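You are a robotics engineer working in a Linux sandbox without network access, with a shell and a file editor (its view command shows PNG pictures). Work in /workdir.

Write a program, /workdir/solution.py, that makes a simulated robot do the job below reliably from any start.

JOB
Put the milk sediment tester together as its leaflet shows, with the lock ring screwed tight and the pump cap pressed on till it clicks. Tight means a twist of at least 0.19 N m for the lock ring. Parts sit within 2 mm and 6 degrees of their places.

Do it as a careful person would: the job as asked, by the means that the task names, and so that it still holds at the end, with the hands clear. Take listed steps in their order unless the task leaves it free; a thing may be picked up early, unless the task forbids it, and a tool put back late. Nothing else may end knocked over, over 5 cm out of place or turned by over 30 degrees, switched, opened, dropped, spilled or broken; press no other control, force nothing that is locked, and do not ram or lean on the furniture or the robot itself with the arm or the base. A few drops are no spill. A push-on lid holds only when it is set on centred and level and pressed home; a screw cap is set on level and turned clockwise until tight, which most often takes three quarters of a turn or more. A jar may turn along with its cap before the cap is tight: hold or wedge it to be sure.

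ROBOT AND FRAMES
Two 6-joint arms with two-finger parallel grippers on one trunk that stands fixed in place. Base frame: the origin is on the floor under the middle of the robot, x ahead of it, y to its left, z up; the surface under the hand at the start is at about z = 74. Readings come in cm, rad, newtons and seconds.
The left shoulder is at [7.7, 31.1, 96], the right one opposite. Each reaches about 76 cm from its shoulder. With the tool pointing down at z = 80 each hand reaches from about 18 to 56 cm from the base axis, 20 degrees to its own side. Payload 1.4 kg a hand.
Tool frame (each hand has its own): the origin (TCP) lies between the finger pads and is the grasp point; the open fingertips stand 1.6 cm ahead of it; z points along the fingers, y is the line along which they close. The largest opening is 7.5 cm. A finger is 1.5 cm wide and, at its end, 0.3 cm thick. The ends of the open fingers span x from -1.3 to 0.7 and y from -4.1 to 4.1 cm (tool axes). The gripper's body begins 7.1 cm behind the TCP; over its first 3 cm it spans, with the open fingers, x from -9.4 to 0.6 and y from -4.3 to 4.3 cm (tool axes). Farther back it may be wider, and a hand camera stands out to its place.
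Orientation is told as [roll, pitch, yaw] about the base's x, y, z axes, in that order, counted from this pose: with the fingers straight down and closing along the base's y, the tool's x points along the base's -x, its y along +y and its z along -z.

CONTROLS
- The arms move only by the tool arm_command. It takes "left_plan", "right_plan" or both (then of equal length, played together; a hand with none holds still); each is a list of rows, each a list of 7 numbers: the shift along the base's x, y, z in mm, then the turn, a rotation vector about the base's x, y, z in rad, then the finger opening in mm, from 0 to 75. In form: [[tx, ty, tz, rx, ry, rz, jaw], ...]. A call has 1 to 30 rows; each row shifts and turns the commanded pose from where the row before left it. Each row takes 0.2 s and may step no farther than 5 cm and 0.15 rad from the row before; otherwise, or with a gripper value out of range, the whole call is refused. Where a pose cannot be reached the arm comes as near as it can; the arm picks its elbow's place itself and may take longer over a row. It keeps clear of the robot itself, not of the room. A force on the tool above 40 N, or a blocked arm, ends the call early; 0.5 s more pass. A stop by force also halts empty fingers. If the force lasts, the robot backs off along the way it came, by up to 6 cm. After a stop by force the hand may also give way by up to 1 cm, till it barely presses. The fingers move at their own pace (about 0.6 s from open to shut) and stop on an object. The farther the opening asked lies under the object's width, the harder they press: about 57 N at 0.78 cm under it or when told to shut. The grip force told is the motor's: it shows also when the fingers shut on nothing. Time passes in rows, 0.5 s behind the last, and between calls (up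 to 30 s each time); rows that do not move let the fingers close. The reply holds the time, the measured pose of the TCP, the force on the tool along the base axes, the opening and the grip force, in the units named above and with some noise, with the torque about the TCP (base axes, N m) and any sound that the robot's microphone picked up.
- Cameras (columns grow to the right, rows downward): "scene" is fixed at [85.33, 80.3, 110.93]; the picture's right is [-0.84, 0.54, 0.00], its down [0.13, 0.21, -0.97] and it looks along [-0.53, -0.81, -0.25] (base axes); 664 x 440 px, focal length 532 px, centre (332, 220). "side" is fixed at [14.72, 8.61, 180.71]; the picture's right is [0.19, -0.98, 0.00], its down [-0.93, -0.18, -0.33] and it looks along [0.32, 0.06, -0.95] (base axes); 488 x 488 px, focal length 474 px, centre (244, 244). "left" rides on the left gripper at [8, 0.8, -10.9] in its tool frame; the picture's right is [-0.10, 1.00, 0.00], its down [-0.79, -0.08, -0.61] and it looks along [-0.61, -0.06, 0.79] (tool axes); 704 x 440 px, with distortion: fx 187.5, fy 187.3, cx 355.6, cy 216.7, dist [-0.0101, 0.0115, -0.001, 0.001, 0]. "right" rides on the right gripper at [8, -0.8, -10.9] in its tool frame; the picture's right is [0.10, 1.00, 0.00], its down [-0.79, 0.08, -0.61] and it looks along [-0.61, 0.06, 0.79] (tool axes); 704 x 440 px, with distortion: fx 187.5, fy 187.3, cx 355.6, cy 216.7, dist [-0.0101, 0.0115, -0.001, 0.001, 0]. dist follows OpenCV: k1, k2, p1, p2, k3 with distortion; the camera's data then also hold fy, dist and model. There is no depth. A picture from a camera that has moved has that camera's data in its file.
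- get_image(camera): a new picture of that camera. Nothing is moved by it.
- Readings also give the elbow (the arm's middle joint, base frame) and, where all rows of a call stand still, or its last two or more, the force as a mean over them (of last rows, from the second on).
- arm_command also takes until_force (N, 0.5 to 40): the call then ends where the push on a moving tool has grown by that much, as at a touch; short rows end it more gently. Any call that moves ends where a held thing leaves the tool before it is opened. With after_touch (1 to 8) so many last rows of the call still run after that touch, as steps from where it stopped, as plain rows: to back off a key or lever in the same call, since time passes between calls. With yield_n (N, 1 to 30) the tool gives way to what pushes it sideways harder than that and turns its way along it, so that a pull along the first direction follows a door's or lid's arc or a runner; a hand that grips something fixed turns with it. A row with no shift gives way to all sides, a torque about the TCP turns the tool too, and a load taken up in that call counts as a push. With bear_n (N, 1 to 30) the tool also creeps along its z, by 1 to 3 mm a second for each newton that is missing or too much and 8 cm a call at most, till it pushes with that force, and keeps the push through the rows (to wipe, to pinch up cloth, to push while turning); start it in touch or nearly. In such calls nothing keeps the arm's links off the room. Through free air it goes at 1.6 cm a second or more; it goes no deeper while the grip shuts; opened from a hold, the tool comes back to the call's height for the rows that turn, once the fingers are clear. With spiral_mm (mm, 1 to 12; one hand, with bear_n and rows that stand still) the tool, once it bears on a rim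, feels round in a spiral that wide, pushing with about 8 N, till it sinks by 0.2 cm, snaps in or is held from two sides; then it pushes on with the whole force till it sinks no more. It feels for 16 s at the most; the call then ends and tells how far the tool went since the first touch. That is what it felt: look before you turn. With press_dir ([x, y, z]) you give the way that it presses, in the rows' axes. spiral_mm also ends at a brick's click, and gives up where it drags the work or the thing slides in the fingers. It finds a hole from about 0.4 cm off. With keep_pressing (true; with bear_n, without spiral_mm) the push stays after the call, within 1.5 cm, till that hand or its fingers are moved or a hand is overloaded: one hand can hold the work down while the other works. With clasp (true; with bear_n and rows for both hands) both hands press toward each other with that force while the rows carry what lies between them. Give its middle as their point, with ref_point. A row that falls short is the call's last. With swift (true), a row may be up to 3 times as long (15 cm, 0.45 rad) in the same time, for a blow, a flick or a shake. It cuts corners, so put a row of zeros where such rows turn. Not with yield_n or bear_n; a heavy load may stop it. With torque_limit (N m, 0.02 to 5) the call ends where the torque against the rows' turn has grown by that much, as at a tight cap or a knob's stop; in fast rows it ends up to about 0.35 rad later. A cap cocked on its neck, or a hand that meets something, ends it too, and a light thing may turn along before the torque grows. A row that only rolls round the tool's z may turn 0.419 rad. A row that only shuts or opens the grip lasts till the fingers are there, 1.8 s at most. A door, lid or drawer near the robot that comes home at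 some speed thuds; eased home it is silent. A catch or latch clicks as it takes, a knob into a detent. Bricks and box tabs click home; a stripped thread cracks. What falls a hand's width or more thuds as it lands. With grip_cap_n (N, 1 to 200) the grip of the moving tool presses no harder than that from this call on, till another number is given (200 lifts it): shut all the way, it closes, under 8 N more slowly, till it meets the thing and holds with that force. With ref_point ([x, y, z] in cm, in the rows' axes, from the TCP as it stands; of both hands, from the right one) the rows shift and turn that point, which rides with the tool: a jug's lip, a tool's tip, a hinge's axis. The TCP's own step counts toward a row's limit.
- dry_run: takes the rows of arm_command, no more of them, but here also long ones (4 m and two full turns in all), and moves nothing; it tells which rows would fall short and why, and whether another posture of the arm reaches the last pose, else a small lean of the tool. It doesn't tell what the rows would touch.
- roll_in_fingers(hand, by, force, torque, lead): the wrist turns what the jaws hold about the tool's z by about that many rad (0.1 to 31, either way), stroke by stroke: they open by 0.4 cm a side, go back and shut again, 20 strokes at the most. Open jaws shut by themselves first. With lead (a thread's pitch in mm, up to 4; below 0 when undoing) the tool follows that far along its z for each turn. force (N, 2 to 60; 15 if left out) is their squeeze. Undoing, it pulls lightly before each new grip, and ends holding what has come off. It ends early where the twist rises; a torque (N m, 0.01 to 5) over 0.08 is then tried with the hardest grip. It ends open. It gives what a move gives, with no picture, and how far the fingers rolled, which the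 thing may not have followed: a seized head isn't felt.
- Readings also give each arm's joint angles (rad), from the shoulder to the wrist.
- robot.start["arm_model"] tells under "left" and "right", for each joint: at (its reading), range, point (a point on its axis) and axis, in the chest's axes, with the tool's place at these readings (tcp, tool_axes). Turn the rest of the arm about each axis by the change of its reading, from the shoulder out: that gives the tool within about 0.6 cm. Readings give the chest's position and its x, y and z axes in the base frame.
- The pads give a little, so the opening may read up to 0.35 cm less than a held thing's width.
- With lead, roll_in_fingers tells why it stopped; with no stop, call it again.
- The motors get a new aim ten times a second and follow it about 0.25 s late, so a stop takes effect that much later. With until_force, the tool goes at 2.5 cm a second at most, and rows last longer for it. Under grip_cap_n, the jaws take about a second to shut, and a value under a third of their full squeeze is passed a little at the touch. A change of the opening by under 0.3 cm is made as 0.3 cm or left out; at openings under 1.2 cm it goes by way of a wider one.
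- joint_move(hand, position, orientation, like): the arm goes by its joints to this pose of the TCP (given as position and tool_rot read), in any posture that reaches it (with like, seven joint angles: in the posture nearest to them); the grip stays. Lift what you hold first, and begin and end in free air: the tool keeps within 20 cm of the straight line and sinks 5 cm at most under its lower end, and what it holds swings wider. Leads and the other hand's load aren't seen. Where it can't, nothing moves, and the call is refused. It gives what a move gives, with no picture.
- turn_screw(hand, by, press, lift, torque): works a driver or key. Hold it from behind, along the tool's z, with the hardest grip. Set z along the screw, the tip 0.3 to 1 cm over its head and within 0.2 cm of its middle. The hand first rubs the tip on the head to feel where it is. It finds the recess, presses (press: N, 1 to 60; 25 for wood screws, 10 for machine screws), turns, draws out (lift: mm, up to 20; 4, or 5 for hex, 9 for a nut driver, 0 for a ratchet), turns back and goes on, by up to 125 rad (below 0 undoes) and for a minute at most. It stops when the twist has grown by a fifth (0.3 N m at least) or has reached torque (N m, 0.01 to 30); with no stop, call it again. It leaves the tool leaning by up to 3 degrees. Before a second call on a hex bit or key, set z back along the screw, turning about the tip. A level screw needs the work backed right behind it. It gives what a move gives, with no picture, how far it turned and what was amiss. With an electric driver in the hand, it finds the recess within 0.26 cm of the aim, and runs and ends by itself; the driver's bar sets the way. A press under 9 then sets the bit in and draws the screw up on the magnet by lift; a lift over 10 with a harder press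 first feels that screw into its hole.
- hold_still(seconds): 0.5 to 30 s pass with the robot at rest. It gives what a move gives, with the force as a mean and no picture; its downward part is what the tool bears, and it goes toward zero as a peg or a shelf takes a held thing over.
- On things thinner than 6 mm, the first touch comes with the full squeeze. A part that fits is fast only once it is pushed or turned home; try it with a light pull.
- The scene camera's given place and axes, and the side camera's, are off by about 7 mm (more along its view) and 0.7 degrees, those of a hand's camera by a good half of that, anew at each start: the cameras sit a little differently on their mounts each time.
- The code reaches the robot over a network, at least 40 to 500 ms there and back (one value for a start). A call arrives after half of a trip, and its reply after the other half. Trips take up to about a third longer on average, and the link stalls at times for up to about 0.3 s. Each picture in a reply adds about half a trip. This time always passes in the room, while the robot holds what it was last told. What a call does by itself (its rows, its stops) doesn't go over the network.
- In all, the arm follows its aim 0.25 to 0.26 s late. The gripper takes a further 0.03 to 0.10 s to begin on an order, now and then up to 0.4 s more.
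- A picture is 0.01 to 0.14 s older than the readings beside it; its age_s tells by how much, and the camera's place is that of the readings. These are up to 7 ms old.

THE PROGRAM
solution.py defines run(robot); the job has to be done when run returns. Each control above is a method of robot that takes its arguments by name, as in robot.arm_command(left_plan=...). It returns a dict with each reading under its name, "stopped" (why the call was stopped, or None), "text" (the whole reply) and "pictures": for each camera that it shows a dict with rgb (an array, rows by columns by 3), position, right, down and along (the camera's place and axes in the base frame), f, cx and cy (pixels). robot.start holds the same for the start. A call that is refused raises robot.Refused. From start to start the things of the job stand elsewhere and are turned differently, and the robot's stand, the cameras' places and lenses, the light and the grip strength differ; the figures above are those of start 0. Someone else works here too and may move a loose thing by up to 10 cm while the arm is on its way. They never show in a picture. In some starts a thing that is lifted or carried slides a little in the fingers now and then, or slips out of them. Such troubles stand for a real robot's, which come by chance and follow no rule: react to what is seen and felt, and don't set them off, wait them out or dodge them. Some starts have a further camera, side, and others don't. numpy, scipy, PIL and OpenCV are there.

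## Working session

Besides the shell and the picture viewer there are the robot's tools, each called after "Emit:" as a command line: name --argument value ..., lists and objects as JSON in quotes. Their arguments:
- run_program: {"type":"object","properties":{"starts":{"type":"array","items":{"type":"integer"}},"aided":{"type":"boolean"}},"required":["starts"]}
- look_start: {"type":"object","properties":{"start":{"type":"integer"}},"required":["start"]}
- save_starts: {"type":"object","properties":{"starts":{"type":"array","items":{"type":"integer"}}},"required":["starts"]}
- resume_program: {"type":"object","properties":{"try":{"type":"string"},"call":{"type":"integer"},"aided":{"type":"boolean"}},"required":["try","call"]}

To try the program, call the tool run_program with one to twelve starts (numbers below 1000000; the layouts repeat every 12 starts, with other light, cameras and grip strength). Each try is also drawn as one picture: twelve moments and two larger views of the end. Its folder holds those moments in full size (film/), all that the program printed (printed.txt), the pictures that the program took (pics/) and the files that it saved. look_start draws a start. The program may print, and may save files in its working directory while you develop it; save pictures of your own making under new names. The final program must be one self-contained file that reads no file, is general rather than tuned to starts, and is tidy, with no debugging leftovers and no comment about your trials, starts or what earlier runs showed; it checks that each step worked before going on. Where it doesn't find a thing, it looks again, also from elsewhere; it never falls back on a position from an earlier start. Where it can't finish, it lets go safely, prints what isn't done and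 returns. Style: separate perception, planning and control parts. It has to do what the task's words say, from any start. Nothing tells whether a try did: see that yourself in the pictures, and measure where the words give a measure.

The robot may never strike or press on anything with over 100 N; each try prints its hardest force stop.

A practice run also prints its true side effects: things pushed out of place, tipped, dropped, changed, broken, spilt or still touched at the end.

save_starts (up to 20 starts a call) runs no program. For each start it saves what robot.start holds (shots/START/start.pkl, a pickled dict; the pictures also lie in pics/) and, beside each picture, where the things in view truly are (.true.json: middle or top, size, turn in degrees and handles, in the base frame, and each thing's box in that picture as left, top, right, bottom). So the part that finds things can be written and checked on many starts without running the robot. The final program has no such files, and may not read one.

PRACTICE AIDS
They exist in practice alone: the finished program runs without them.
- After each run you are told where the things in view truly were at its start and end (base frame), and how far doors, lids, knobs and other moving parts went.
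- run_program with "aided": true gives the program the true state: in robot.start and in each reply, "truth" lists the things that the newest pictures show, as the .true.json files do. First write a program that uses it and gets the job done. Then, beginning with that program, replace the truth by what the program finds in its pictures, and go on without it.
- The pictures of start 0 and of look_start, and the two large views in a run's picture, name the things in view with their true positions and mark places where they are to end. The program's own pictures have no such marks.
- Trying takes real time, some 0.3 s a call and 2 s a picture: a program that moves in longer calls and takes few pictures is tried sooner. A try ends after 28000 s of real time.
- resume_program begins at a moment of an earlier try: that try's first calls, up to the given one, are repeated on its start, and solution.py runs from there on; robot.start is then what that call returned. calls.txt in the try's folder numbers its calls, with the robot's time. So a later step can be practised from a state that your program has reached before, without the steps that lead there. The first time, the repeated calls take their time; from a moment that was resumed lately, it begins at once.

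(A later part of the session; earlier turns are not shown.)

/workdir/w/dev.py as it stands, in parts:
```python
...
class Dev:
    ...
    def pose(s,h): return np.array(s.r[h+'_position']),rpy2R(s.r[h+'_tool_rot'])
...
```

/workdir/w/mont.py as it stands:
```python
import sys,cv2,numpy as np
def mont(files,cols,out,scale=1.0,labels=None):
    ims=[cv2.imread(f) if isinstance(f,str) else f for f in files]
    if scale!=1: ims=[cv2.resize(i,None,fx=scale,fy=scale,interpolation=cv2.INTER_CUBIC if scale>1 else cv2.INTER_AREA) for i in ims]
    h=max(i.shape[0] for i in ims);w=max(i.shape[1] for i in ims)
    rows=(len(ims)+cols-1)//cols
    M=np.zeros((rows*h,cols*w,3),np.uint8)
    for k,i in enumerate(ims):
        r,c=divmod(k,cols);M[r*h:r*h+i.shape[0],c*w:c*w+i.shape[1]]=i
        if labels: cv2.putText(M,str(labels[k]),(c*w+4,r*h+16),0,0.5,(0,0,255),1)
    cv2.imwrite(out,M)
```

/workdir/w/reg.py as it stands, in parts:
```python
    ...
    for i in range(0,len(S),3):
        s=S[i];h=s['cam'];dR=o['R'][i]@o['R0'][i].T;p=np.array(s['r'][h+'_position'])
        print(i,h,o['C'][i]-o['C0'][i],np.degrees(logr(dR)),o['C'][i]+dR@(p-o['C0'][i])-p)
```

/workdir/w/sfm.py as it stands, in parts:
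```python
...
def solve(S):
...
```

View /workdir/w/a.png

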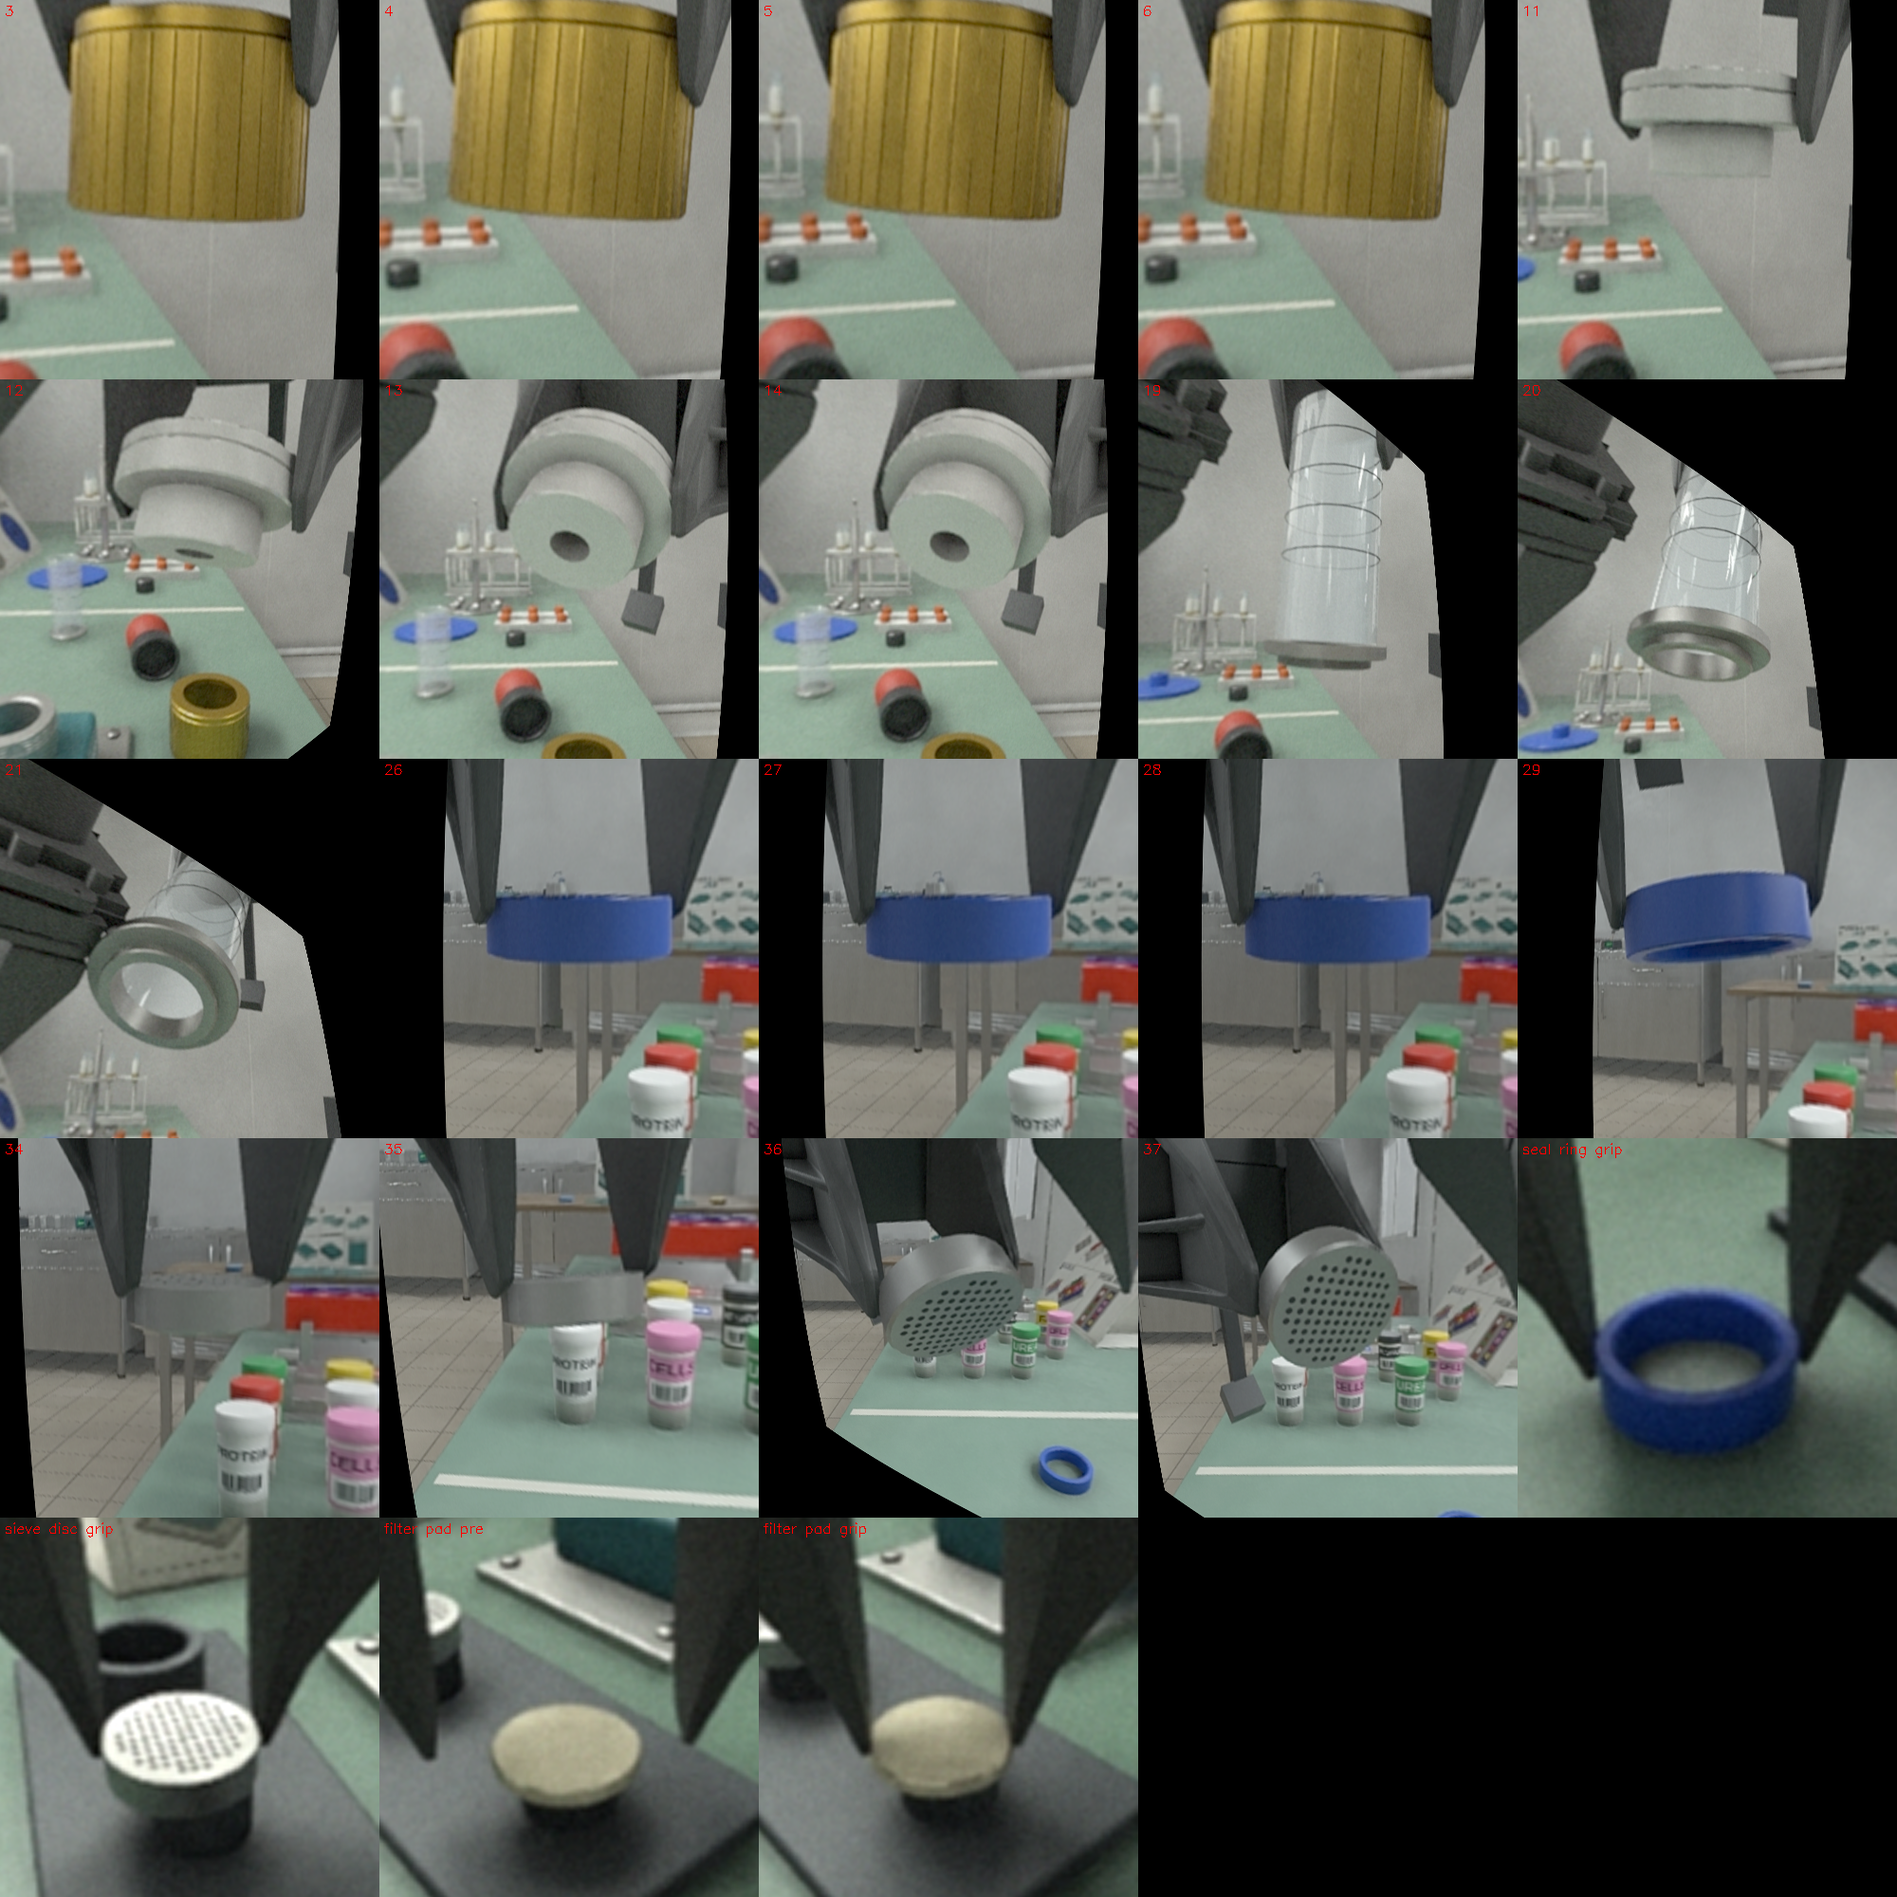

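```bash
mkdir -p /workdir/src; cd /workdir; cat > src/a_head.py <<'E'
"""Assembles the milk sediment tester with a two-armed robot.

Lengths are in cm and angles in rad, in a frame in which the bench top is level at z = BENCH.

  Models      shapes of the parts, the tester's foot and the gripper
  Perception  self-calibration of the arms, finding the parts, measuring their poses
  Planning    kinematics, clearances, choice of grasps and paths
  Control     guarded moves, picking, fitting, screwing, pressing, and the job's sequence
"""
import itertools

import cv2
import numpy as np
import scipy.sparse as sparse
from scipy.spatial import ConvexHull

BENCH = 74.0
HANDS = ("left", "right")
UP = np.array([0.0, 0.0, 1.0])
TOOL_DOWN = np.diag([-1.0, 1.0, -1.0])
deg = np.radians
norm = np.linalg.norm


def unit(v):
    return v / np.maximum(norm(v, axis=-1, keepdims=True), 1e-12)


def rot(vector):
    return cv2.Rodrigues(np.asarray(vector, float))[0]


def rot_vector(R):
    v = np.array([R[2, 1] - R[1, 2], R[0, 2] - R[2, 0], R[1, 0] - R[0, 1]]) / 2
    s, c = norm(v), (np.trace(R) - 1) / 2
    if c < -0.99:
        return cv2.Rodrigues(R)[0].ravel()
    return v * (np.arctan2(s, c) / s if s > 1e-9 else 1.0)


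def rot_between(a, b):
    """The least rotation that takes the unit vector a to b."""
    v = np.cross(a, b)
    if norm(v) < 1e-9:
        return np.eye(3) if a @ b > 0 else rot(np.pi * unit(np.cross(a, [0.3, 1.0, 0.1])))
    return rot(unit(v) * np.arctan2(norm(v), a @ b))


def angle_between(a, b):
    return np.arctan2(norm(np.cross(a, b)), a @ b)


def orthonormal(M):
    u, _, vt = np.linalg.svd(M)
    return u @ vt


def heading_of(angle):
    return np.array([np.cos(angle), np.sin(angle), 0.0])


def tool_axes(heading, tilt):
    """Tool axes with the fingers leaning from straight down by tilt, toward heading."""
    return rot(UP * heading) @ rot([0, -tilt, 0]) @ TOOL_DOWN


class Pose:
    """A rigid transform."""

    def __init__(self, p=(0, 0, 0), R=np.eye(3)):
        self.p, self.R = np.array(p, float), np.array(R, float)

    def __matmul__(self, other):
        return Pose(self.p + self.R @ other.p, self.R @ other.R)

    @property
    def inverse(self):
        return Pose(-self.p @ self.R, self.R.T)

    @property
    def axis(self):
        return self.R[:, 2]

    def apply(self, X):
        return np.asarray(X) @ self.R.T + self.p

    def local(self, X):
        return (np.asarray(X) - self.p) @ self.R

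    def shifted(self, shift):
        return Pose(self.p + shift, self.R)

    def turned(self, R, about):
        return Pose(about + R @ (self.p - about), R @ self.R)

    def stepped(self, step):
        return Pose(self.p + step[:3], rot(step[3:]) @ self.R)

    def minus(self, other):
        """The step (shift, rotation vector) that leads from other to this pose."""
        return np.r_[self.p - other.p, rot_vector(self.R @ other.R.T)]
E
cat > src/b_models.py <<'E'


# ======================================================================================
# Models
# ======================================================================================

STEP, DARK_LINE = 0, 1  # kinds of edges in a picture


def edge_rows(points, tangents, kind=STEP, weight=1.0, label=0):
    """Edge samples as rows of point, tangent, kind, weight and label."""
    n = len(points)
    return np.c_[points, np.broadcast_to(tangents, (n, 3)), np.tile([kind, weight, label], (n, 1))]


def line_edge(a, b, spacing, **how):
    a, b = np.asarray(a, float), np.asarray(b, float)
    n = max(2, int(norm(b - a) / spacing))
    return edge_rows(a + (b - a) * ((np.arange(n) + 0.5) / n)[:, None], unit(b - a), **how)


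def circle_edge(centre, u, v, radius, spacing, **how):
    n = int(np.clip(2 * np.pi * radius / spacing, 10, 120))
    t = (np.arange(n) * 2 * np.pi / n)[:, None]
    return edge_rows(centre + radius * (np.cos(t) * u + np.sin(t) * v), np.cos(t) * v - np.sin(t) * u, **how)


def grazing_normals(eye, point, direction, radius):
    """Normals of a cylinder along its two outlines, as seen from the eye."""
    d = eye - point
    d = d - (d @ direction) * direction
    c = radius / max(norm(d), 1e-9)
    if c >= 1:
        return []
    u = unit(d)
    return [c * u + s * np.sqrt(1 - c * c) * np.cross(direction, u) for s in (1, -1)]


class Convex:
    """A convex solid that may hide things from a camera."""

    def __init__(self, corners):
        self.planes = np.unique(ConvexHull(corners).equations.round(6), axis=0)

    def hides(self, X, eye, margin=0.0):
        start = X @ self.planes[:, :3].T + self.planes[:, 3] - margin
        rate = (eye - X) @ self.planes[:, :3].T
        t = -start / np.where(np.abs(rate) < 1e-9, 1e-9, rate)
        enter = np.where(rate < 0, t, 0).max(1).clip(min=0)
        leave = np.where(rate >= 0, t, 1).min(1).clip(max=1)
        return enter < leave


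def box_corners(low, high):
    return np.array(list(itertools.product(*zip(low, high))), float)


class Turned:
    """A body of revolution about its z axis, with its foot at z = 0.

    outline: its opaque cross-section as (r, z) corners; circles: (r, z, weight) of its rims;
    walls: (r, z0, z1, weight) of its outer walls; marks: (r, z) of printed rings; ball: (r, z).
    """
    CELL = 0.025

    def __init__(self, outline, circles, walls, marks=(), ball=None):
        self.outline, self.circles, self.walls = np.array(outline, float), circles, walls
        self.marks, self.ball = marks, ball
        self.radius = self.outline[:, 0].max()
        self.height = max(self.outline[:, 1].max(), max(w[2] for w in walls), sum(ball or (0,)))
        grid = np.zeros((int(self.height / self.CELL) + 6, int(self.radius / self.CELL) + 6), np.uint8)
        cv2.fillPoly(grid, [np.round(self.outline / self.CELL + [0, 2]).astype(np.int32)], 1)
        if ball:
            cv2.circle(grid, (0, round(ball[1] / self.CELL) + 2), round(ball[0] / self.CELL), 1, -1)
        self.solid = cv2.erode(grid, np.ones((3, 3), np.uint8)).astype(bool)

    def hides(self, X, eye):
        centre, reach = UP * self.height / 2, np.hypot(self.radius, self.height / 2)
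        ray = unit(eye - X)
        middle = ((centre - X) * ray).sum(1)
        half = np.sqrt((reach ** 2 - ((centre - X) ** 2).sum(1) + middle ** 2).clip(min=0))
        near, far = (middle - half).clip(min=0.06), np.minimum(middle + half, norm(eye - X, axis=1))
        hidden, test = np.zeros(len(X), bool), np.flatnonzero(far > near)
        if len(test):
            t = near[test, None] + (far - near)[test, None] * np.linspace(0, 1, 48) ** 1.5
            P = X[test, None] + t[..., None] * ray[test, None]
            i = np.round(P[..., 2] / self.CELL + 2).astype(int).clip(0, self.solid.shape[0] - 1)
            j = np.round(np.hypot(P[..., 0], P[..., 1]) / self.CELL).astype(int).clip(0, self.solid.shape[1] - 1)
            hidden[test] = self.solid[i, j].any(1)
        return hidden

    def edges(self, eye, spacing):
        ex, ey = np.eye(3)[:2]
        rows = [circle_edge(UP * z, ex, ey, r, spacing, weight=w, label=k) for k, (r, z, w) in enumerate(self.circles)]
        rows += [circle_edge(UP * z, ex, ey, r, spacing, kind=DARK_LINE, label=20 + k) for k, (r, z) in enumerate(self.marks)]
        for k, (r, z0, z1, w) in enumerate(self.walls):
            rows += [line_edge(r * n + UP * z0, r * n + UP * z1, spacing, weight=w, label=40 + k)
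                     for n in grazing_normals(eye, np.zeros(3), UP, r)]
        if self.ball:
            r, centre = self.ball[0], UP * self.ball[1]
            c, R = min(r / norm(eye - centre), 0.99), rot_between(UP, unit(eye - centre))
            rows.append(circle_edge(centre + c * r * R[:, 2], R[:, 0], R[:, 1], r * np.sqrt(1 - c * c), spacing, label=60))
        rows = np.vstack(rows)
        return rows[~self.hides(rows[:, :3], eye)]


class Block:
    """A box with rounded edges, standing on z = 0, centred on the z axis."""

    def __init__(self, size, rounding, creases, foot=1.0):
        self.half, self.rounding, self.creases, self.foot = np.array(size) / 2, rounding, creases, foot
        self.centre = UP * size[2] / 2
        inner = self.half - 0.3 * rounding - 0.03
        self.solid = Convex(box_corners(self.centre - inner, self.centre + inner))

    def hides(self, X, eye):
        return self.solid.hides(X, eye)

    def edges(self, eye, spacing):
        rows, core, axes = [], self.half - self.rounding, np.eye(3)
        for k, si, sj in itertools.product(range(3), (1, -1), (1, -1)):
            a, b, along = si * axes[(k + 1) % 3], sj * axes[(k + 2) % 3], axes[k]
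            middle = self.centre + (a + b) * core
            normals = [n for n in grazing_normals(eye, middle, along, self.rounding) if n @ a >= 0 and n @ b >= 0]
            weight = self.foot if (a + b)[2] < 0 else 1.0
            label = k + 3 * int((a + b)[2] < 0)
            if not normals and self.creases and min((eye - middle) @ a, (eye - middle) @ b) > 0:
                normals, weight, label = [unit(a + b)], self.creases, label + 6
            for n in normals:
                point, length = middle + self.rounding * n, core[k] - 0.2
                if length > 0.3:
                    rows.append(line_edge(point - length * along, point + length * along, spacing, weight=weight, label=label))
        return np.vstack(rows) if rows else np.zeros((0, 9))


class Group:
    """Several shapes, each at its own offset."""

    def __init__(self, *members):
        self.members = [(shape, np.array(offset, float)) for shape, offset in members]

    def hides(self, X, eye, but=None):
        hidden = np.zeros(len(X), bool)
        for k, (shape, offset) in enumerate(self.members):
            if k != but:
                hidden |= shape.hides(X - offset, eye - offset)
        return hidden

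    def edges(self, eye, spacing):
        parts = []
        for k, (shape, offset) in enumerate(self.members):
            rows = shape.edges(eye - offset, spacing)
            rows[:, :3] += offset
            rows[:, 8] += 100 * k
            parts.append(rows[~self.hides(rows[:, :3], eye, but=k)])
        return np.vstack(parts)


def tube(inner, outer, height):
    return [(inner, 0), (outer, 0), (outer, height), (inner, height)]


def plain_disc(radius, height, foot=0.6):
    return Turned(tube(0, radius, height), [(radius, height, 1), (radius, 0, foot)], [(radius, 0, height, 1)])


# The tester's foot, with x toward the leaflet, and the tray that stands beside it.
NECK_TOP = 7.0
NECK = Turned(tube(1.6, 2.3, 2.4), [(2.3, 2.4, 1), (1.6, 2.4, 1)], [(2.3, 0.2, 2.2, 0.7)])
FOOT = Group((Block((12, 14, 0.6), 0.08, 0.6, 0.5), (0, 0, 0)),
             (Block((8, 8, 4), 0.4, 0, 0.7), (0, 0, 0.6)),
             (NECK, (0, 0, 4.6)))
POST = Turned(tube(0, 1.1, 1.6), [(1.1, 0, 0.3)], [(1.1, 0, 1.6, 0.7)])
CUP = Turned(tube(1.5, 2.0, 1.6), [(2.0, 1.6, 0.5), (1.5, 1.6, 0.7)], [(2.0, 0, 1.6, 0.7)])
TRAY = Group((Block((22, 7, 0.6), 0.08, 0.5, 0.7), (0, 0, 0)),
             (POST, (-7, 0, 0.6)), (POST, (0, 0, 0.6)), (CUP, (7, 0, 0.6)))
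TRAY_BESIDE_FOOT = Pose((-2, 14, 0))
TRAY_TOP, POST_TOP = 0.6, 2.2

INSERT = Turned([(0.5, 0), (1.55, 0), (1.55, 1.2), (2.25, 1.2), (2.25, 2.3), (1.8, 2.3), (1.8, 2.0), (0.5, 2.0)],
                [(2.23, 2.3, 1), (1.82, 2.3, 0.7), (2.25, 1.2, 1), (1.55, 0, 0.7), (0.5, 2.0, 0.5), (0.5, 0, 0.5)],
                [(2.25, 1.2, 2.3, 1), (1.55, 0, 1.2, 1)])
SIEVE = plain_disc(1.75, 1.0)
SEAL = Turned(tube(1.8, 2.25, 1.4), [(2.25, 1.4, 1), (1.8, 1.4, 0.7), (2.25, 0, 1), (1.8, 0, 1)], [(2.25, 0, 1.4, 1)])
PAD = plain_disc(1.7, 0.4, foot=1.0)
BARREL = Turned([(1.3, 0), (1.65, 0), (1.65, 0.3), (2.25, 0.3), (2.25, 0.65), (1.3, 0.65)],
                [(2.25, 0.65, 1), (1.3, 0.65, 0.7), (2.25, 0.3, 0.7), (1.65, 0, 0.5), (1.87, 10, 0.7)],
                [(2.25, 0.3, 0.65, 1), (1.87, 1.0, 10, 0.7)],
                marks=[(1.9, 3.4), (1.9, 4.9), (1.9, 6.4), (1.9, 7.9)])
LOCK = Turned([(2.4, 0), (2.87, 0), (2.87, 4.5), (2.0, 4.5), (2.0, 4.0), (2.4, 4.0)],
              [(2.83, 4.5, 1), (2.0, 4.5, 1), (2.87, 0, 1), (2.4, 0, 0.5)], [(2.87, 0, 4.3, 1)])
CAP = Turned([(1.95, 0), (2.45, 0), (2.45, 2.0), (0.8, 2.0), (0.8, 3.5), (0, 3.5), (0, 1.5), (1.95, 1.5)],
             [(2.45, 0, 1), (2.45, 2.0, 1), (1.95, 0, 0.4)], [(2.45, 0, 2.0, 1)], ball=(2.45, 5.65))
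E
cat > src/c_percept.py <<'E'


# ======================================================================================
# Perception: pictures and the fitting of shapes to their edges
# ======================================================================================

class Estimate:
    """A pose to be refined, with what was believed of it before."""
    size = 6

    def __init__(self, pose):
        self.pose, self.prior, self.information = pose, None, None

    def believe(self, shift, turn, pose=None):
        """Take pose (else the present one) as a prior, with these deviations per world axis."""
        self.prior = pose or self.pose
        self.information = np.diag(np.r_[np.broadcast_to(shift, 3), np.broadcast_to(turn, 3)] ** -2.0)
        return self

    def error(self):
        return self.pose.minus(self.prior)

    def step(self, delta):
        self.pose = self.pose.stepped(delta)


class Body(Estimate):
    def __init__(self, shape, pose):
        super().__init__(pose)
        self.shape = shape

    def hides(self, X, eye):
        return self.shape.hides(self.pose.local(X), self.pose.local(eye))


class View(Estimate):
    """A picture with the pose of its camera (x right, y down, z along)."""

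    def __init__(self, picture):
        axes = orthonormal(np.array([picture["right"], picture["down"], picture["along"]], float).T)
        super().__init__(Pose(picture["position"], axes))
        self.told = self.pose
        self.rgb = np.ascontiguousarray(picture["rgb"], np.uint8)
        self.focal = np.array([picture["f"], picture.get("fy", picture["f"])], float)
        self.centre = np.array([picture["cx"], picture["cy"]], float)
        self.dist = np.array(picture.get("dist", np.zeros(5)), float)
        self.blockers = []
        self._image = self._field = None

    @property
    def image(self):
        if self._image is None:
            self._image = self.rgb.astype(np.float32)
        return self._image

    def project(self, X):
        P = self.pose.local(X)
        z = np.maximum(P[..., 2], 0.05)
        x, y = P[..., 0] / z, P[..., 1] / z
        k1, k2, p1, p2, k3 = self.dist
        r2 = np.minimum(x * x + y * y, 5.0)
        k = 1 + r2 * (k1 + r2 * (k2 + r2 * k3))
        u = x * k + 2 * p1 * x * y + p2 * (r2 + 2 * x * x)
        v = y * k + 2 * p2 * x * y + p1 * (r2 + 2 * y * y)
        return np.stack([u, v], -1) * self.focal + self.centre

    def normalised(self, pixels):
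        K = np.array([[self.focal[0], 0, self.centre[0]], [0, self.focal[1], self.centre[1]], [0, 0, 1]])
        points = np.asarray(pixels, float).reshape(-1, 1, 2)
        return cv2.undistortPointsIter(points, K, self.dist, None, None, (3, 30, 1e-9)).reshape(-1, 2)

    def frames(self, X, border=4):
        uv, (rows, columns) = self.project(X), self.rgb.shape[:2]
        inside = (uv > border).all(-1) & (uv < [columns - 1 - border, rows - 1 - border]).all(-1)
        return inside & (self.pose.local(X)[..., 2] > 1.0)

    def sees(self, X, scene=()):
        """Which points lie in the picture and are hidden neither by a hand nor by the scene."""
        seen = self.frames(X)
        for thing in [*self.blockers, *scene]:
            if seen.any():
                seen[seen] = ~thing.hides(X[seen], self.pose.p)
        return seen

    def pixel_size(self, X):
        return max(self.pose.local(X)[2], 0.4 * norm(X - self.pose.p)) / self.focal[0]

    def sample(self, uv, image=None, method=cv2.INTER_CUBIC):
        image = self.image if image is None else image
        flat = uv.reshape(-1, 2).clip(-99, 9999).astype(np.float32)
        grid = np.r_[flat, np.zeros((-len(flat) % 256, 2), np.float32)].reshape(-1, 256, 2)
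        values = cv2.remap(image, grid, None, method, borderMode=cv2.BORDER_REPLICATE)
        return values.reshape(grid.shape[0] * 256, -1)[:len(flat)].reshape(*uv.shape[:-1], -1)

    @property
    def field(self):
        if self._field is None:
            self._field = edge_field(self.image, 0.9)
        return self._field


def edge_field(image, blur, faint=0.16):
    """Per pixel the direction of the edge as (cos 2a, sin 2a), fading to zero where there is none."""
    smooth = cv2.GaussianBlur(np.sqrt(image.clip(min=0) + 10), (0, 0), blur)
    gx, gy = cv2.Sobel(smooth, -1, 1, 0, scale=0.125), cv2.Sobel(smooth, -1, 0, 1, scale=0.125)
    xx, yy, xy = (gx * gx).sum(2), (gy * gy).sum(2), (gx * gy).sum(2)
    energy = xx + yy + 1e-9
    gain = 1 / (energy + faint * np.sqrt(energy) + faint ** 2 / 2)
    return np.dstack([(xx - yy) * gain, 2 * xy * gain])


class Outline:
    """The edges of a body that a view should show."""

    def __init__(self, view, body, scene=(), spacing=2.0):
        eye = body.pose.local(view.pose.p)
        rows = body.shape.edges(eye, spacing * view.pixel_size(body.pose.p))
        if len(rows):
            rows = rows[view.sees(body.pose.apply(rows[:, :3]), [b for b in scene if b is not body])]
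        self.view, self.body = view, body
        self.points, self.tangents, self.kind, self.weight, self.label = rows[:, :3], rows[:, 3:6], *rows[:, 6:].T

    def place(self):
        """The samples in the world, their pixels and their normals in the picture."""
        X = self.body.pose.apply(self.points)
        uv = self.view.project(X)
        t = unit(self.view.project(X + 0.01 * self.tangents @ self.body.pose.R.T) - uv)
        return X, uv, np.c_[t[:, 1], -t[:, 0]]

    def support(self, shifts=None):
        """Sum of the picture's agreement with the samples, for each shift of the body, and its most."""
        shifts = np.zeros((1, 3)) if shifts is None else shifts
        if not len(self.points):
            return np.zeros(len(shifts)), 0.0
        X, _, n = self.place()
        field = self.view.sample(self.view.project(X + shifts[:, None]), self.view.field, cv2.INTER_LINEAR)
        wanted = np.c_[n[:, 0] ** 2 - n[:, 1] ** 2, 2 * n[:, 0] * n[:, 1]] * self.weight[:, None]
        return (field * wanted).sum((1, 2)), self.weight.sum()

    def search(self, reach):
        """Look across each sample, up to reach pixels, for the picture's edge."""
        _, uv, n = self.place()
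        s = np.arange(-reach - 3.0, reach + 3.01, 0.5)
        along = np.c_[-n[:, 1], n[:, 0]]
        pixels = uv[:, None, None] + s[:, None, None] * n[:, None, None] + np.array([-1, 0, 1])[:, None] * along[:, None, None]
        profile = self.view.sample(pixels).mean(2)
        x = np.arange(-4, 5) * 0.5
        bell = np.exp(-x * x / (2 * 0.65 ** 2))
        slope = x * bell / (x * x * bell).sum()
        trough = (x * x - (x * x * bell).sum() / bell.sum()) * bell
        windows = np.lib.stride_tricks.sliding_window_view(profile, 9, axis=1)
        response = np.where(self.kind[:, None] == DARK_LINE,
                            (windows.mean(2) @ (4 * trough / np.abs(trough).sum())).clip(min=0),
                            norm(windows @ slope, axis=2))
        s, before, here, after = s[5:-5], response[:, :-2], response[:, 1:-1], response[:, 2:]
        peak = (here >= before) & (here > after)
        merit = peak * np.sqrt(here) * np.exp(-0.5 * (s / (0.6 * reach + 0.3)) ** 2)
        i, k = np.arange(len(uv)), merit.argmax(1)
        bend = np.minimum(before[i, k] - 2 * here[i, k] + after[i, k], -1e-6)
        offset = s[k] + 0.25 * ((before[i, k] - after[i, k]) / bend).clip(-1, 1)
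        strength = here[i, k] * peak[i, k]
        self.found = uv + offset[:, None] * n
        self.trust = self.weight * strength ** 2 / (strength ** 2 + 9.0 ** 2)
        self.scale = 0.3 * reach + 0.05

    def misses(self):
        _, uv, n = self.place()
        return ((self.found - uv) * n).sum(1)

    def linearise(self):
        X, uv, n = self.place()
        miss = ((self.found - uv) * n).sum(1)
        a = np.stack([((self.view.project(X + 0.01 * e) - uv) * n).sum(1) for e in np.eye(3)], 1) / 0.01
        w = np.sqrt(self.trust / (1 + (miss / self.scale) ** 2) ** 2) / 0.6
        J = np.c_[a, np.cross(X - self.body.pose.p, a), -a, -np.cross(X - self.view.pose.p, a)] * w[:, None]
        return [self.body, self.view], J.T @ J, -J.T @ (miss * w)


def solve_step(free, factors):
    """One Gauss-Newton step on the free estimates; gives the covariance of each."""
    ends = np.cumsum([e.size for e in free])
    span = {id(e): np.arange(end - e.size, end) for e, end in zip(free, ends)}
    H, g = 1e-4 * np.eye(ends[-1]), np.zeros(ends[-1])
    for e in free:
        if e.information is not None:
            H[np.ix_(span[id(e)], span[id(e)])] += e.information
            g[span[id(e)]] += e.information @ e.error()
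    for factor in factors:
        members, Hf, gf = factor.linearise()
        index = np.concatenate([span.get(id(e), np.full(e.size, -1)) for e in members])
        own = np.flatnonzero(index >= 0)
        H[np.ix_(index[own], index[own])] += Hf[np.ix_(own, own)]
        g[index[own]] += gf[own]
    covariance = np.linalg.inv(H)
    delta = -covariance @ g
    for e in free:
        e.step(delta[span[id(e)]])
        e.covariance = covariance[np.ix_(span[id(e)], span[id(e)])]


def fit(views, bodies, free, reaches=(3, 2, 1.5), scene=(), factors=()):
    """Move the free views and bodies until the bodies' edges lie on those in the pictures."""
    scene = [*bodies, *(b for b in scene if b not in bodies)]
    outlines = []
    for k, reach in enumerate(reaches):
        if k == 0 or reaches[k - 1] > 2:
            outlines = [Outline(v, b, scene) for v in views for b in bodies]
            outlines = [o for o in outlines if len(o.points) > 3]
        for outline in outlines:
            outline.search(reach)
        for _ in range(3):
            solve_step(free, [*outlines, *factors])
    return outlines


def agreement(views, body, scene=(), shifts=None):
    """How well the pictures bear out a body's edges (about 0 to 0.8), and on how many samples."""
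    results = [Outline(v, body, scene, 3.0).support(shifts) for v in views]
    count = sum(r[1] for r in results)
    score = sum(r[0] for r in results) / (count + 5.0)
    return (score[0] if shifts is None else score), count


def lattice(reach, step, axes=np.eye(3)):
    ticks = np.arange(-round(reach / step), round(reach / step) + 1) * step
    return np.array(list(itertools.product(ticks, repeat=len(axes)))) @ np.asarray(axes)
E
cat > w/lib.py <<'E'
import glob,pickle,sys
sys.path.insert(0,'/workdir/w')
for _f in sorted(glob.glob('/workdir/src/*.py')): exec(compile(open(_f).read(),_f,'exec'))
from mont import mont
np.set_printoptions(precision=2,suppress=True,linewidth=200)
def zoomv(v,c,half,outlines=(),out=480,gam=0.75,found=False):
    "virtual upright pinhole view centred on c"
    c=np.array(c,float);z=c-v.pose.p;dist=norm(z);z=z/dist;x=unit(np.cross(z,UP));V=np.array([x,np.cross(z,x),z]).T
    f=out/2/(half/dist);g=(np.arange(out)-out/2)/f
    D=np.stack([*np.meshgrid(g,g),np.ones((out,out))],-1)@V.T
    uv=v.project(v.pose.p+D*10).astype(np.float32)
    im=cv2.remap(v.rgb[:,:,::-1].copy(),uv,None,cv2.INTER_CUBIC);im=(255*(im/255.)**gam).astype(np.uint8)
    for o in outlines:
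        if o.view is not v or not len(o.points): continue
        P=(o.place()[0]-v.pose.p)@V
        for a in P[:,:2]/P[:,2:]*f+out/2: cv2.circle(im,tuple(np.round(a*4).clip(-1e5,1e5).astype(int).tolist()),4,(0,0,255),-1,cv2.LINE_AA,2)
    return im
def overlay(v,outlines,k=1.4):
    im=cv2.resize(v.rgb[:,:,::-1],None,fx=k,fy=k,interpolation=cv2.INTER_CUBIC)
    for o in outlines:
        if o.view is v and len(o.points):
            for a in (o.place()[1]+.5)*k-.5: cv2.circle(im,tuple(np.round(a*4).astype(int).tolist()),3,(0,0,255),-1,cv2.LINE_AA,2)
    return im[::-1,::-1].copy()
def labelstats(outs,names):
    "per edge label: least-squares offset outward (dr) and up (dz), in mm"
    acc={}
    for o in outs:
        X,uv,n=o.place();m=o.misses();P=o.points.copy();sh=o.body.shape
        if isinstance(sh,Group): P=P-np.array([sh.members[int(l//100)][1] for l in o.label])
        rad=P*[1,1,0];t=o.tangents
        rad=unit(rad-(rad*t).sum(1,keepdims=True)*t)
        rad[o.label%100==60]=unit(P-UP*(sh.ball[1] if getattr(sh,'ball',None) else 0))[o.label%100==60]
        A=np.stack([((o.view.project(X+0.01*d@o.body.pose.R.T)-uv)*n).sum(1)/0.01 for d in (rad,np.tile(UP,(len(P),1)))],1)
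        w=o.trust/(1+(m/0.7)**2)**2
        for l in np.unique(o.label):
            k=o.label==l;acc.setdefault((names.get(id(sh),'?'),int(l)),[]).append(np.c_[A[k],m[k],w[k],o.trust[k]/o.weight[k]])
    for key,a in sorted(acc.items()):
        a=np.vstack(a);A=a[:,:2]*np.sqrt(a[:,3:4]);x=np.linalg.solve(A.T@A+np.eye(2)*100,A.T@(a[:,2]*np.sqrt(a[:,3])))
        r=a[:,2]-a[:,:2]@x
        print(key,len(a),'dr,dz mm',x*10,'mad px %.2f'%np.median(np.abs(r)),'trust %.2f'%a[:,4].mean())
NAMES={id(v):k for k,v in list(globals().items()) if isinstance(v,(Turned,Group))}
E
cat > w/geo1.py <<'E'
from lib import *
S=pickle.load(open('/workdir/runs/004_start5/shots.pkl','rb'));o=pickle.load(open('/workdir/runs/004_start5/reg.pkl','rb'))
V=[]
for i,s in enumerate(S):
    v=View(s['pic']);v.pose=Pose(o['C'][i],o['R'][i]);v.i=i
    h=s['cam'];T=v.pose@(v.told.inverse@Pose(s['r'][h+'_position'],rot([0,0,s['r'][h+'_tool_rot'][2]])@rot([0,s['r'][h+'_tool_rot'][1],0])@rot([s['r'][h+'_tool_rot'][0],0,0])@TOOL_DOWN))
    v.blockers=[Body(Convex(np.array([(.8,g*3.5,1.6),(-.7,g*3.5,1.6),(.8,g*4.3,1.6),(.8,g*6.3,-5),(.8,g*6.3,-7),(.8,g*3.5,-7),(-9,g*3.5,-5),(-9,g*5,-7)])),T) for g in(1,-1)]+[Body(Convex(box_corners((-9,-4.5,-20),(.8,4.5,-6.3))),T)]
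    if (o['ci']==i).sum()>60: V.append(v)
foot=Body(FOOT,Pose((52,-10,74))).believe([1,1,1e-3],[1e-4,1e-4,.1]);tray=Body(TRAY,foot.pose@TRAY_BESIDE_FOOT).believe([1,1,1e-3],[1e-4,1e-4,.1])
B=[foot,tray]+[Body(s,Pose(p)).believe([1,1,1e-3],1e-4) for s,p in[(INSERT,(61.4,-13.3,74)),(SIEVE,(50.4,4.3,76.2)),(SEAL,(53.7,13.7,74)),(PAD,(42.8,4.2,76.2)),(BARREL,(54.9,-35.5,74)),(LOCK,(39.8,-15.3,74))]]
a=heading_of(deg(99+180));a=heading_of(deg(-81))
B.append(Body(CAP,Pose(np.array([44.7,-28.2,76.45])-4.05*a,rot_between(UP,a))).believe(.5,.1))
outs=fit(V,B,B,(4,3,2,2))
outs=[x for x in outs if norm(x.body.pose.p-x.view.pose.p)<28]
for b in B: print(NAMES[id(b.shape)],b.pose.p,np.degrees(rot_vector(b.pose.R)))
labelstats(outs,NAMES)
W={v.i:v for v in V}
mont([zoomv(W[i],B[k].pose.apply(UP*z),h,outs,500) for i,k,z,h in[(10,0,3,10),(30,1,1,11),(11,1,1,10),(20,8,4,5.5),(23,6,5,6),(17,6,5,6),(17,8,4,5.5),(14,2,1,3)]],4,'/workdir/w/a.png')
E
cd w; time python3 geo1.py
```

```text
FOOT [52.05 -9.99 74.  ] [ 0.01 -0.    0.06]
TRAY [50.04  4.08 74.  ] [-0.   -0.    0.06]
INSERT [ 61.44 -13.26  74.  ] [-0. -0. -0.]
SIEVE [50.39  4.34 76.2 ] [ 0. -0. -0.]
SEAL [53.73 13.71 74.  ] [0. 0. 0.]
PAD [42.86  4.2  76.2 ] [-0.  0. -0.]
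BARREL [ 54.98 -35.55  74.  ] [ 0. -0.  0.]
LOCK [ 39.8  -15.31  74.  ] [-0. -0. -0.]
CAP [ 44.04 -24.16  76.26] [88.29  8.49  6.75]
('BARREL', 0) 64 dr,dz mm [-0.05  0.02] mad px 0.17 trust 0.99
('BARREL', 1) 37 dr,dz mm [0.18 0.14] mad px 0.23 trust 1.00
('BARREL', 2) 30 dr,dz mm [-0.32  0.22] mad px 1.01 trust 1.00
('BARREL', 4) 53 dr,dz mm [ 0.06 -0.28] mad px 0.38 trust 0.95
('BARREL', 20) 54 dr,dz mm [-0.07  0.26] mad px 1.32 trust 0.66
('BARREL', 21) 54 dr,dz mm [-0.01  0.05] mad px 0.99 trust 0.62
('BARREL', 22) 54 dr,dz mm [0.06 0.17] mad px 0.85 trust 0.68
('BARREL', 23) 54 dr,dz mm [-0.02  0.14] mad px 0.73 trust 0.35
('BARREL', 40) 4 dr,dz mm [ 0. -0.] mad px 0.40 trust 0.99
('BARREL', 41) 82 dr,dz mm [ 0.18 -0.  ] mad px 0.67 trust 0.84
('CAP', 0) 336 dr,dz mm [-0.09  0.07] mad px 0.43 trust 0.87
('CAP', 1) 317 dr,dz mm [-0.21 -0.22] mad px 0.50 trust 0.65
('CAP', 2) 179 dr,dz mm [ 0.11 -0.17] mad px 0.78 trust 0.85
('CAP', 40) 124 dr,dz mm [ 0.04 -0.  ] mad px 0.21 trust 0.74
('CAP', 60) 428 dr,dz mm [ 0.05 -0.03] mad px 0.65 trust 0.76
('FOOT', 0) 986 dr,dz mm [-0.45  1.11] mad px 0.28 trust 0.97
('FOOT', 1) 466 dr,dz mm [-0.85  1.35] mad px 0.16 trust 0.95
('FOOT', 3) 216 dr,dz mm [-0.04  0.83] mad px 0.27 trust 0.82
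('FOOT', 4) 585 dr,dz mm [-0.18 -0.62] mad px 0.57 trust 0.68
('FOOT', 6) 222 dr,dz mm [0.05 0.7 ] mad px 1.42 trust 0.90
('FOOT', 7) 600 dr,dz mm [0.17 0.48] mad px 0.25 trust 0.92
('FOOT', 100) 479 dr,dz mm [ 0.61 -1.08] mad px 0.33 trust 0.95
('FOOT', 101) 341 dr,dz mm [-0.25  0.16] mad px 1.34 trust 0.49
('FOOT', 102) 404 dr,dz mm [ 0.33 -0.  ] mad px 0.52 trust 0.97
('FOOT', 103) 298 dr,dz mm [0.51 1.22] mad px 1.09 trust 0.97
('FOOT', 104) 360 dr,dz mm [-0.34 -0.07] mad px 0.82 trust 0.47
('FOOT', 200) 1119 dr,dz mm [0.22 0.08] mad px 0.45 trust 0.96
('FOOT', 201) 810 dr,dz mm [ 0.18 -0.24] mad px 0.58 trust 0.98
('FOOT', 240) 310 dr,dz mm [0.05 0.  ] mad px 0.81 trust 0.87
('INSERT', 0) 420 dr,dz mm [-0.02 -0.03] mad px 0.11 trust 0.99
('INSERT', 1) 344 dr,dz mm [ 0.25 -0.36] mad px 0.36 trust 0.85
('INSERT', 2) 169 dr,dz mm [-0.17  0.19] mad px 0.17 trust 0.82
('INSERT', 3) 54 dr,dz mm [-0.16  0.05] mad px 0.51 trust 0.38
('INSERT', 4) 96 dr,dz mm [0.1  0.12] mad px 0.95 trust 0.97
('INSERT', 40) 60 dr,dz mm [-0.18  0.  ] mad px 0.44 trust 0.95
('INSERT', 41) 2 dr,dz mm [-0.2  0. ] mad px 0.46 trust 0.75
('LOCK', 0) 496 dr,dz mm [0.13 0.04] mad px 0.44 trust 0.93
('LOCK', 1) 327 dr,dz mm [-0.14  0.19] mad px 0.50 trust 0.96
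('LOCK', 2) 212 dr,dz mm [0.12 0.71] mad px 0.50 trust 0.76
('LOCK', 3) 61 dr,dz mm [0.19 0.05] mad px 0.43 trust 0.57
('LOCK', 40) 247 dr,dz mm [ 0.05 -0.  ] mad px 0.55 trust 0.82
('PAD', 0) 901 dr,dz mm [-0.01  0.02] mad px 0.24 trust 0.98
('PAD', 1) 440 dr,dz mm [-0.09  0.37] mad px 0.91 trust 0.91
('PAD', 40) 62 dr,dz mm [-0.05 -0.  ] mad px 0.43 trust 0.96
('SEAL', 0) 348 dr,dz mm [-0.14 -0.12] mad px 0.33 trust 0.85
('SEAL', 1) 278 dr,dz mm [ 0.18 -0.12] mad px 0.52 trust 0.94
('SEAL', 2) 164 dr,dz mm [-0.04  0.39] mad px 0.33 trust 0.85
('SEAL', 3) 128 dr,dz mm [0.05 0.25] mad px 0.43 trust 0.79
('SEAL', 40) 64 dr,dz mm [-0.11  0.  ] mad px 0.51 trust 0.93
('SIEVE', 0) 720 dr,dz mm [0.1  0.13] mad px 0.22 trust 0.98
('SIEVE', 1) 348 dr,dz mm [-0.05  0.43] mad px 0.41 trust 0.75
('SIEVE', 40) 126 dr,dz mm [-0.01 -0.  ] mad px 0.43 trust 0.94
('TRAY', 0) 795 dr,dz mm [-0.05  0.06] mad px 0.73 trust 0.16
('TRAY', 1) 383 dr,dz mm [-0.04 -0.56] mad px 1.33 trust 0.66
('TRAY', 3) 669 dr,dz mm [0.99 1.37] mad px 0.90 trust 0.82
('TRAY', 4) 28 dr,dz mm [ 0.13 -0.01] mad px 0.18 trust 0.73
('TRAY', 6) 671 dr,dz mm [ 0.17 -0.07] mad px 1.35 trust 0.46
('TRAY', 7) 28 dr,dz mm [ 0.02 -0.  ] mad px 2.17 trust 0.44
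('TRAY', 100) 67 dr,dz mm [-0.12  0.23] mad px 0.61 trust 0.67
('TRAY', 140) 24 dr,dz mm [ 0.13 -0.  ] mad px 1.02 trust 0.56
('TRAY', 200) 136 dr,dz mm [0.04 0.25] mad px 0.54 trust 0.62
('TRAY', 240) 55 dr,dz mm [ 0.23 -0.  ] mad px 0.82 trust 0.70
('TRAY', 300) 622 dr,dz mm [-0.13  0.04] mad px 0.83 trust 0.91
('TRAY', 301) 469 dr,dz mm [0.18 0.35] mad px 0.80 trust 0.89
('TRAY', 340) 155 dr,dz mm [ 0.07 -0.  ] mad px 0.74 trust 0.89
real	0m5.934s
user	0m5.851s
sys	0m0.220s
```

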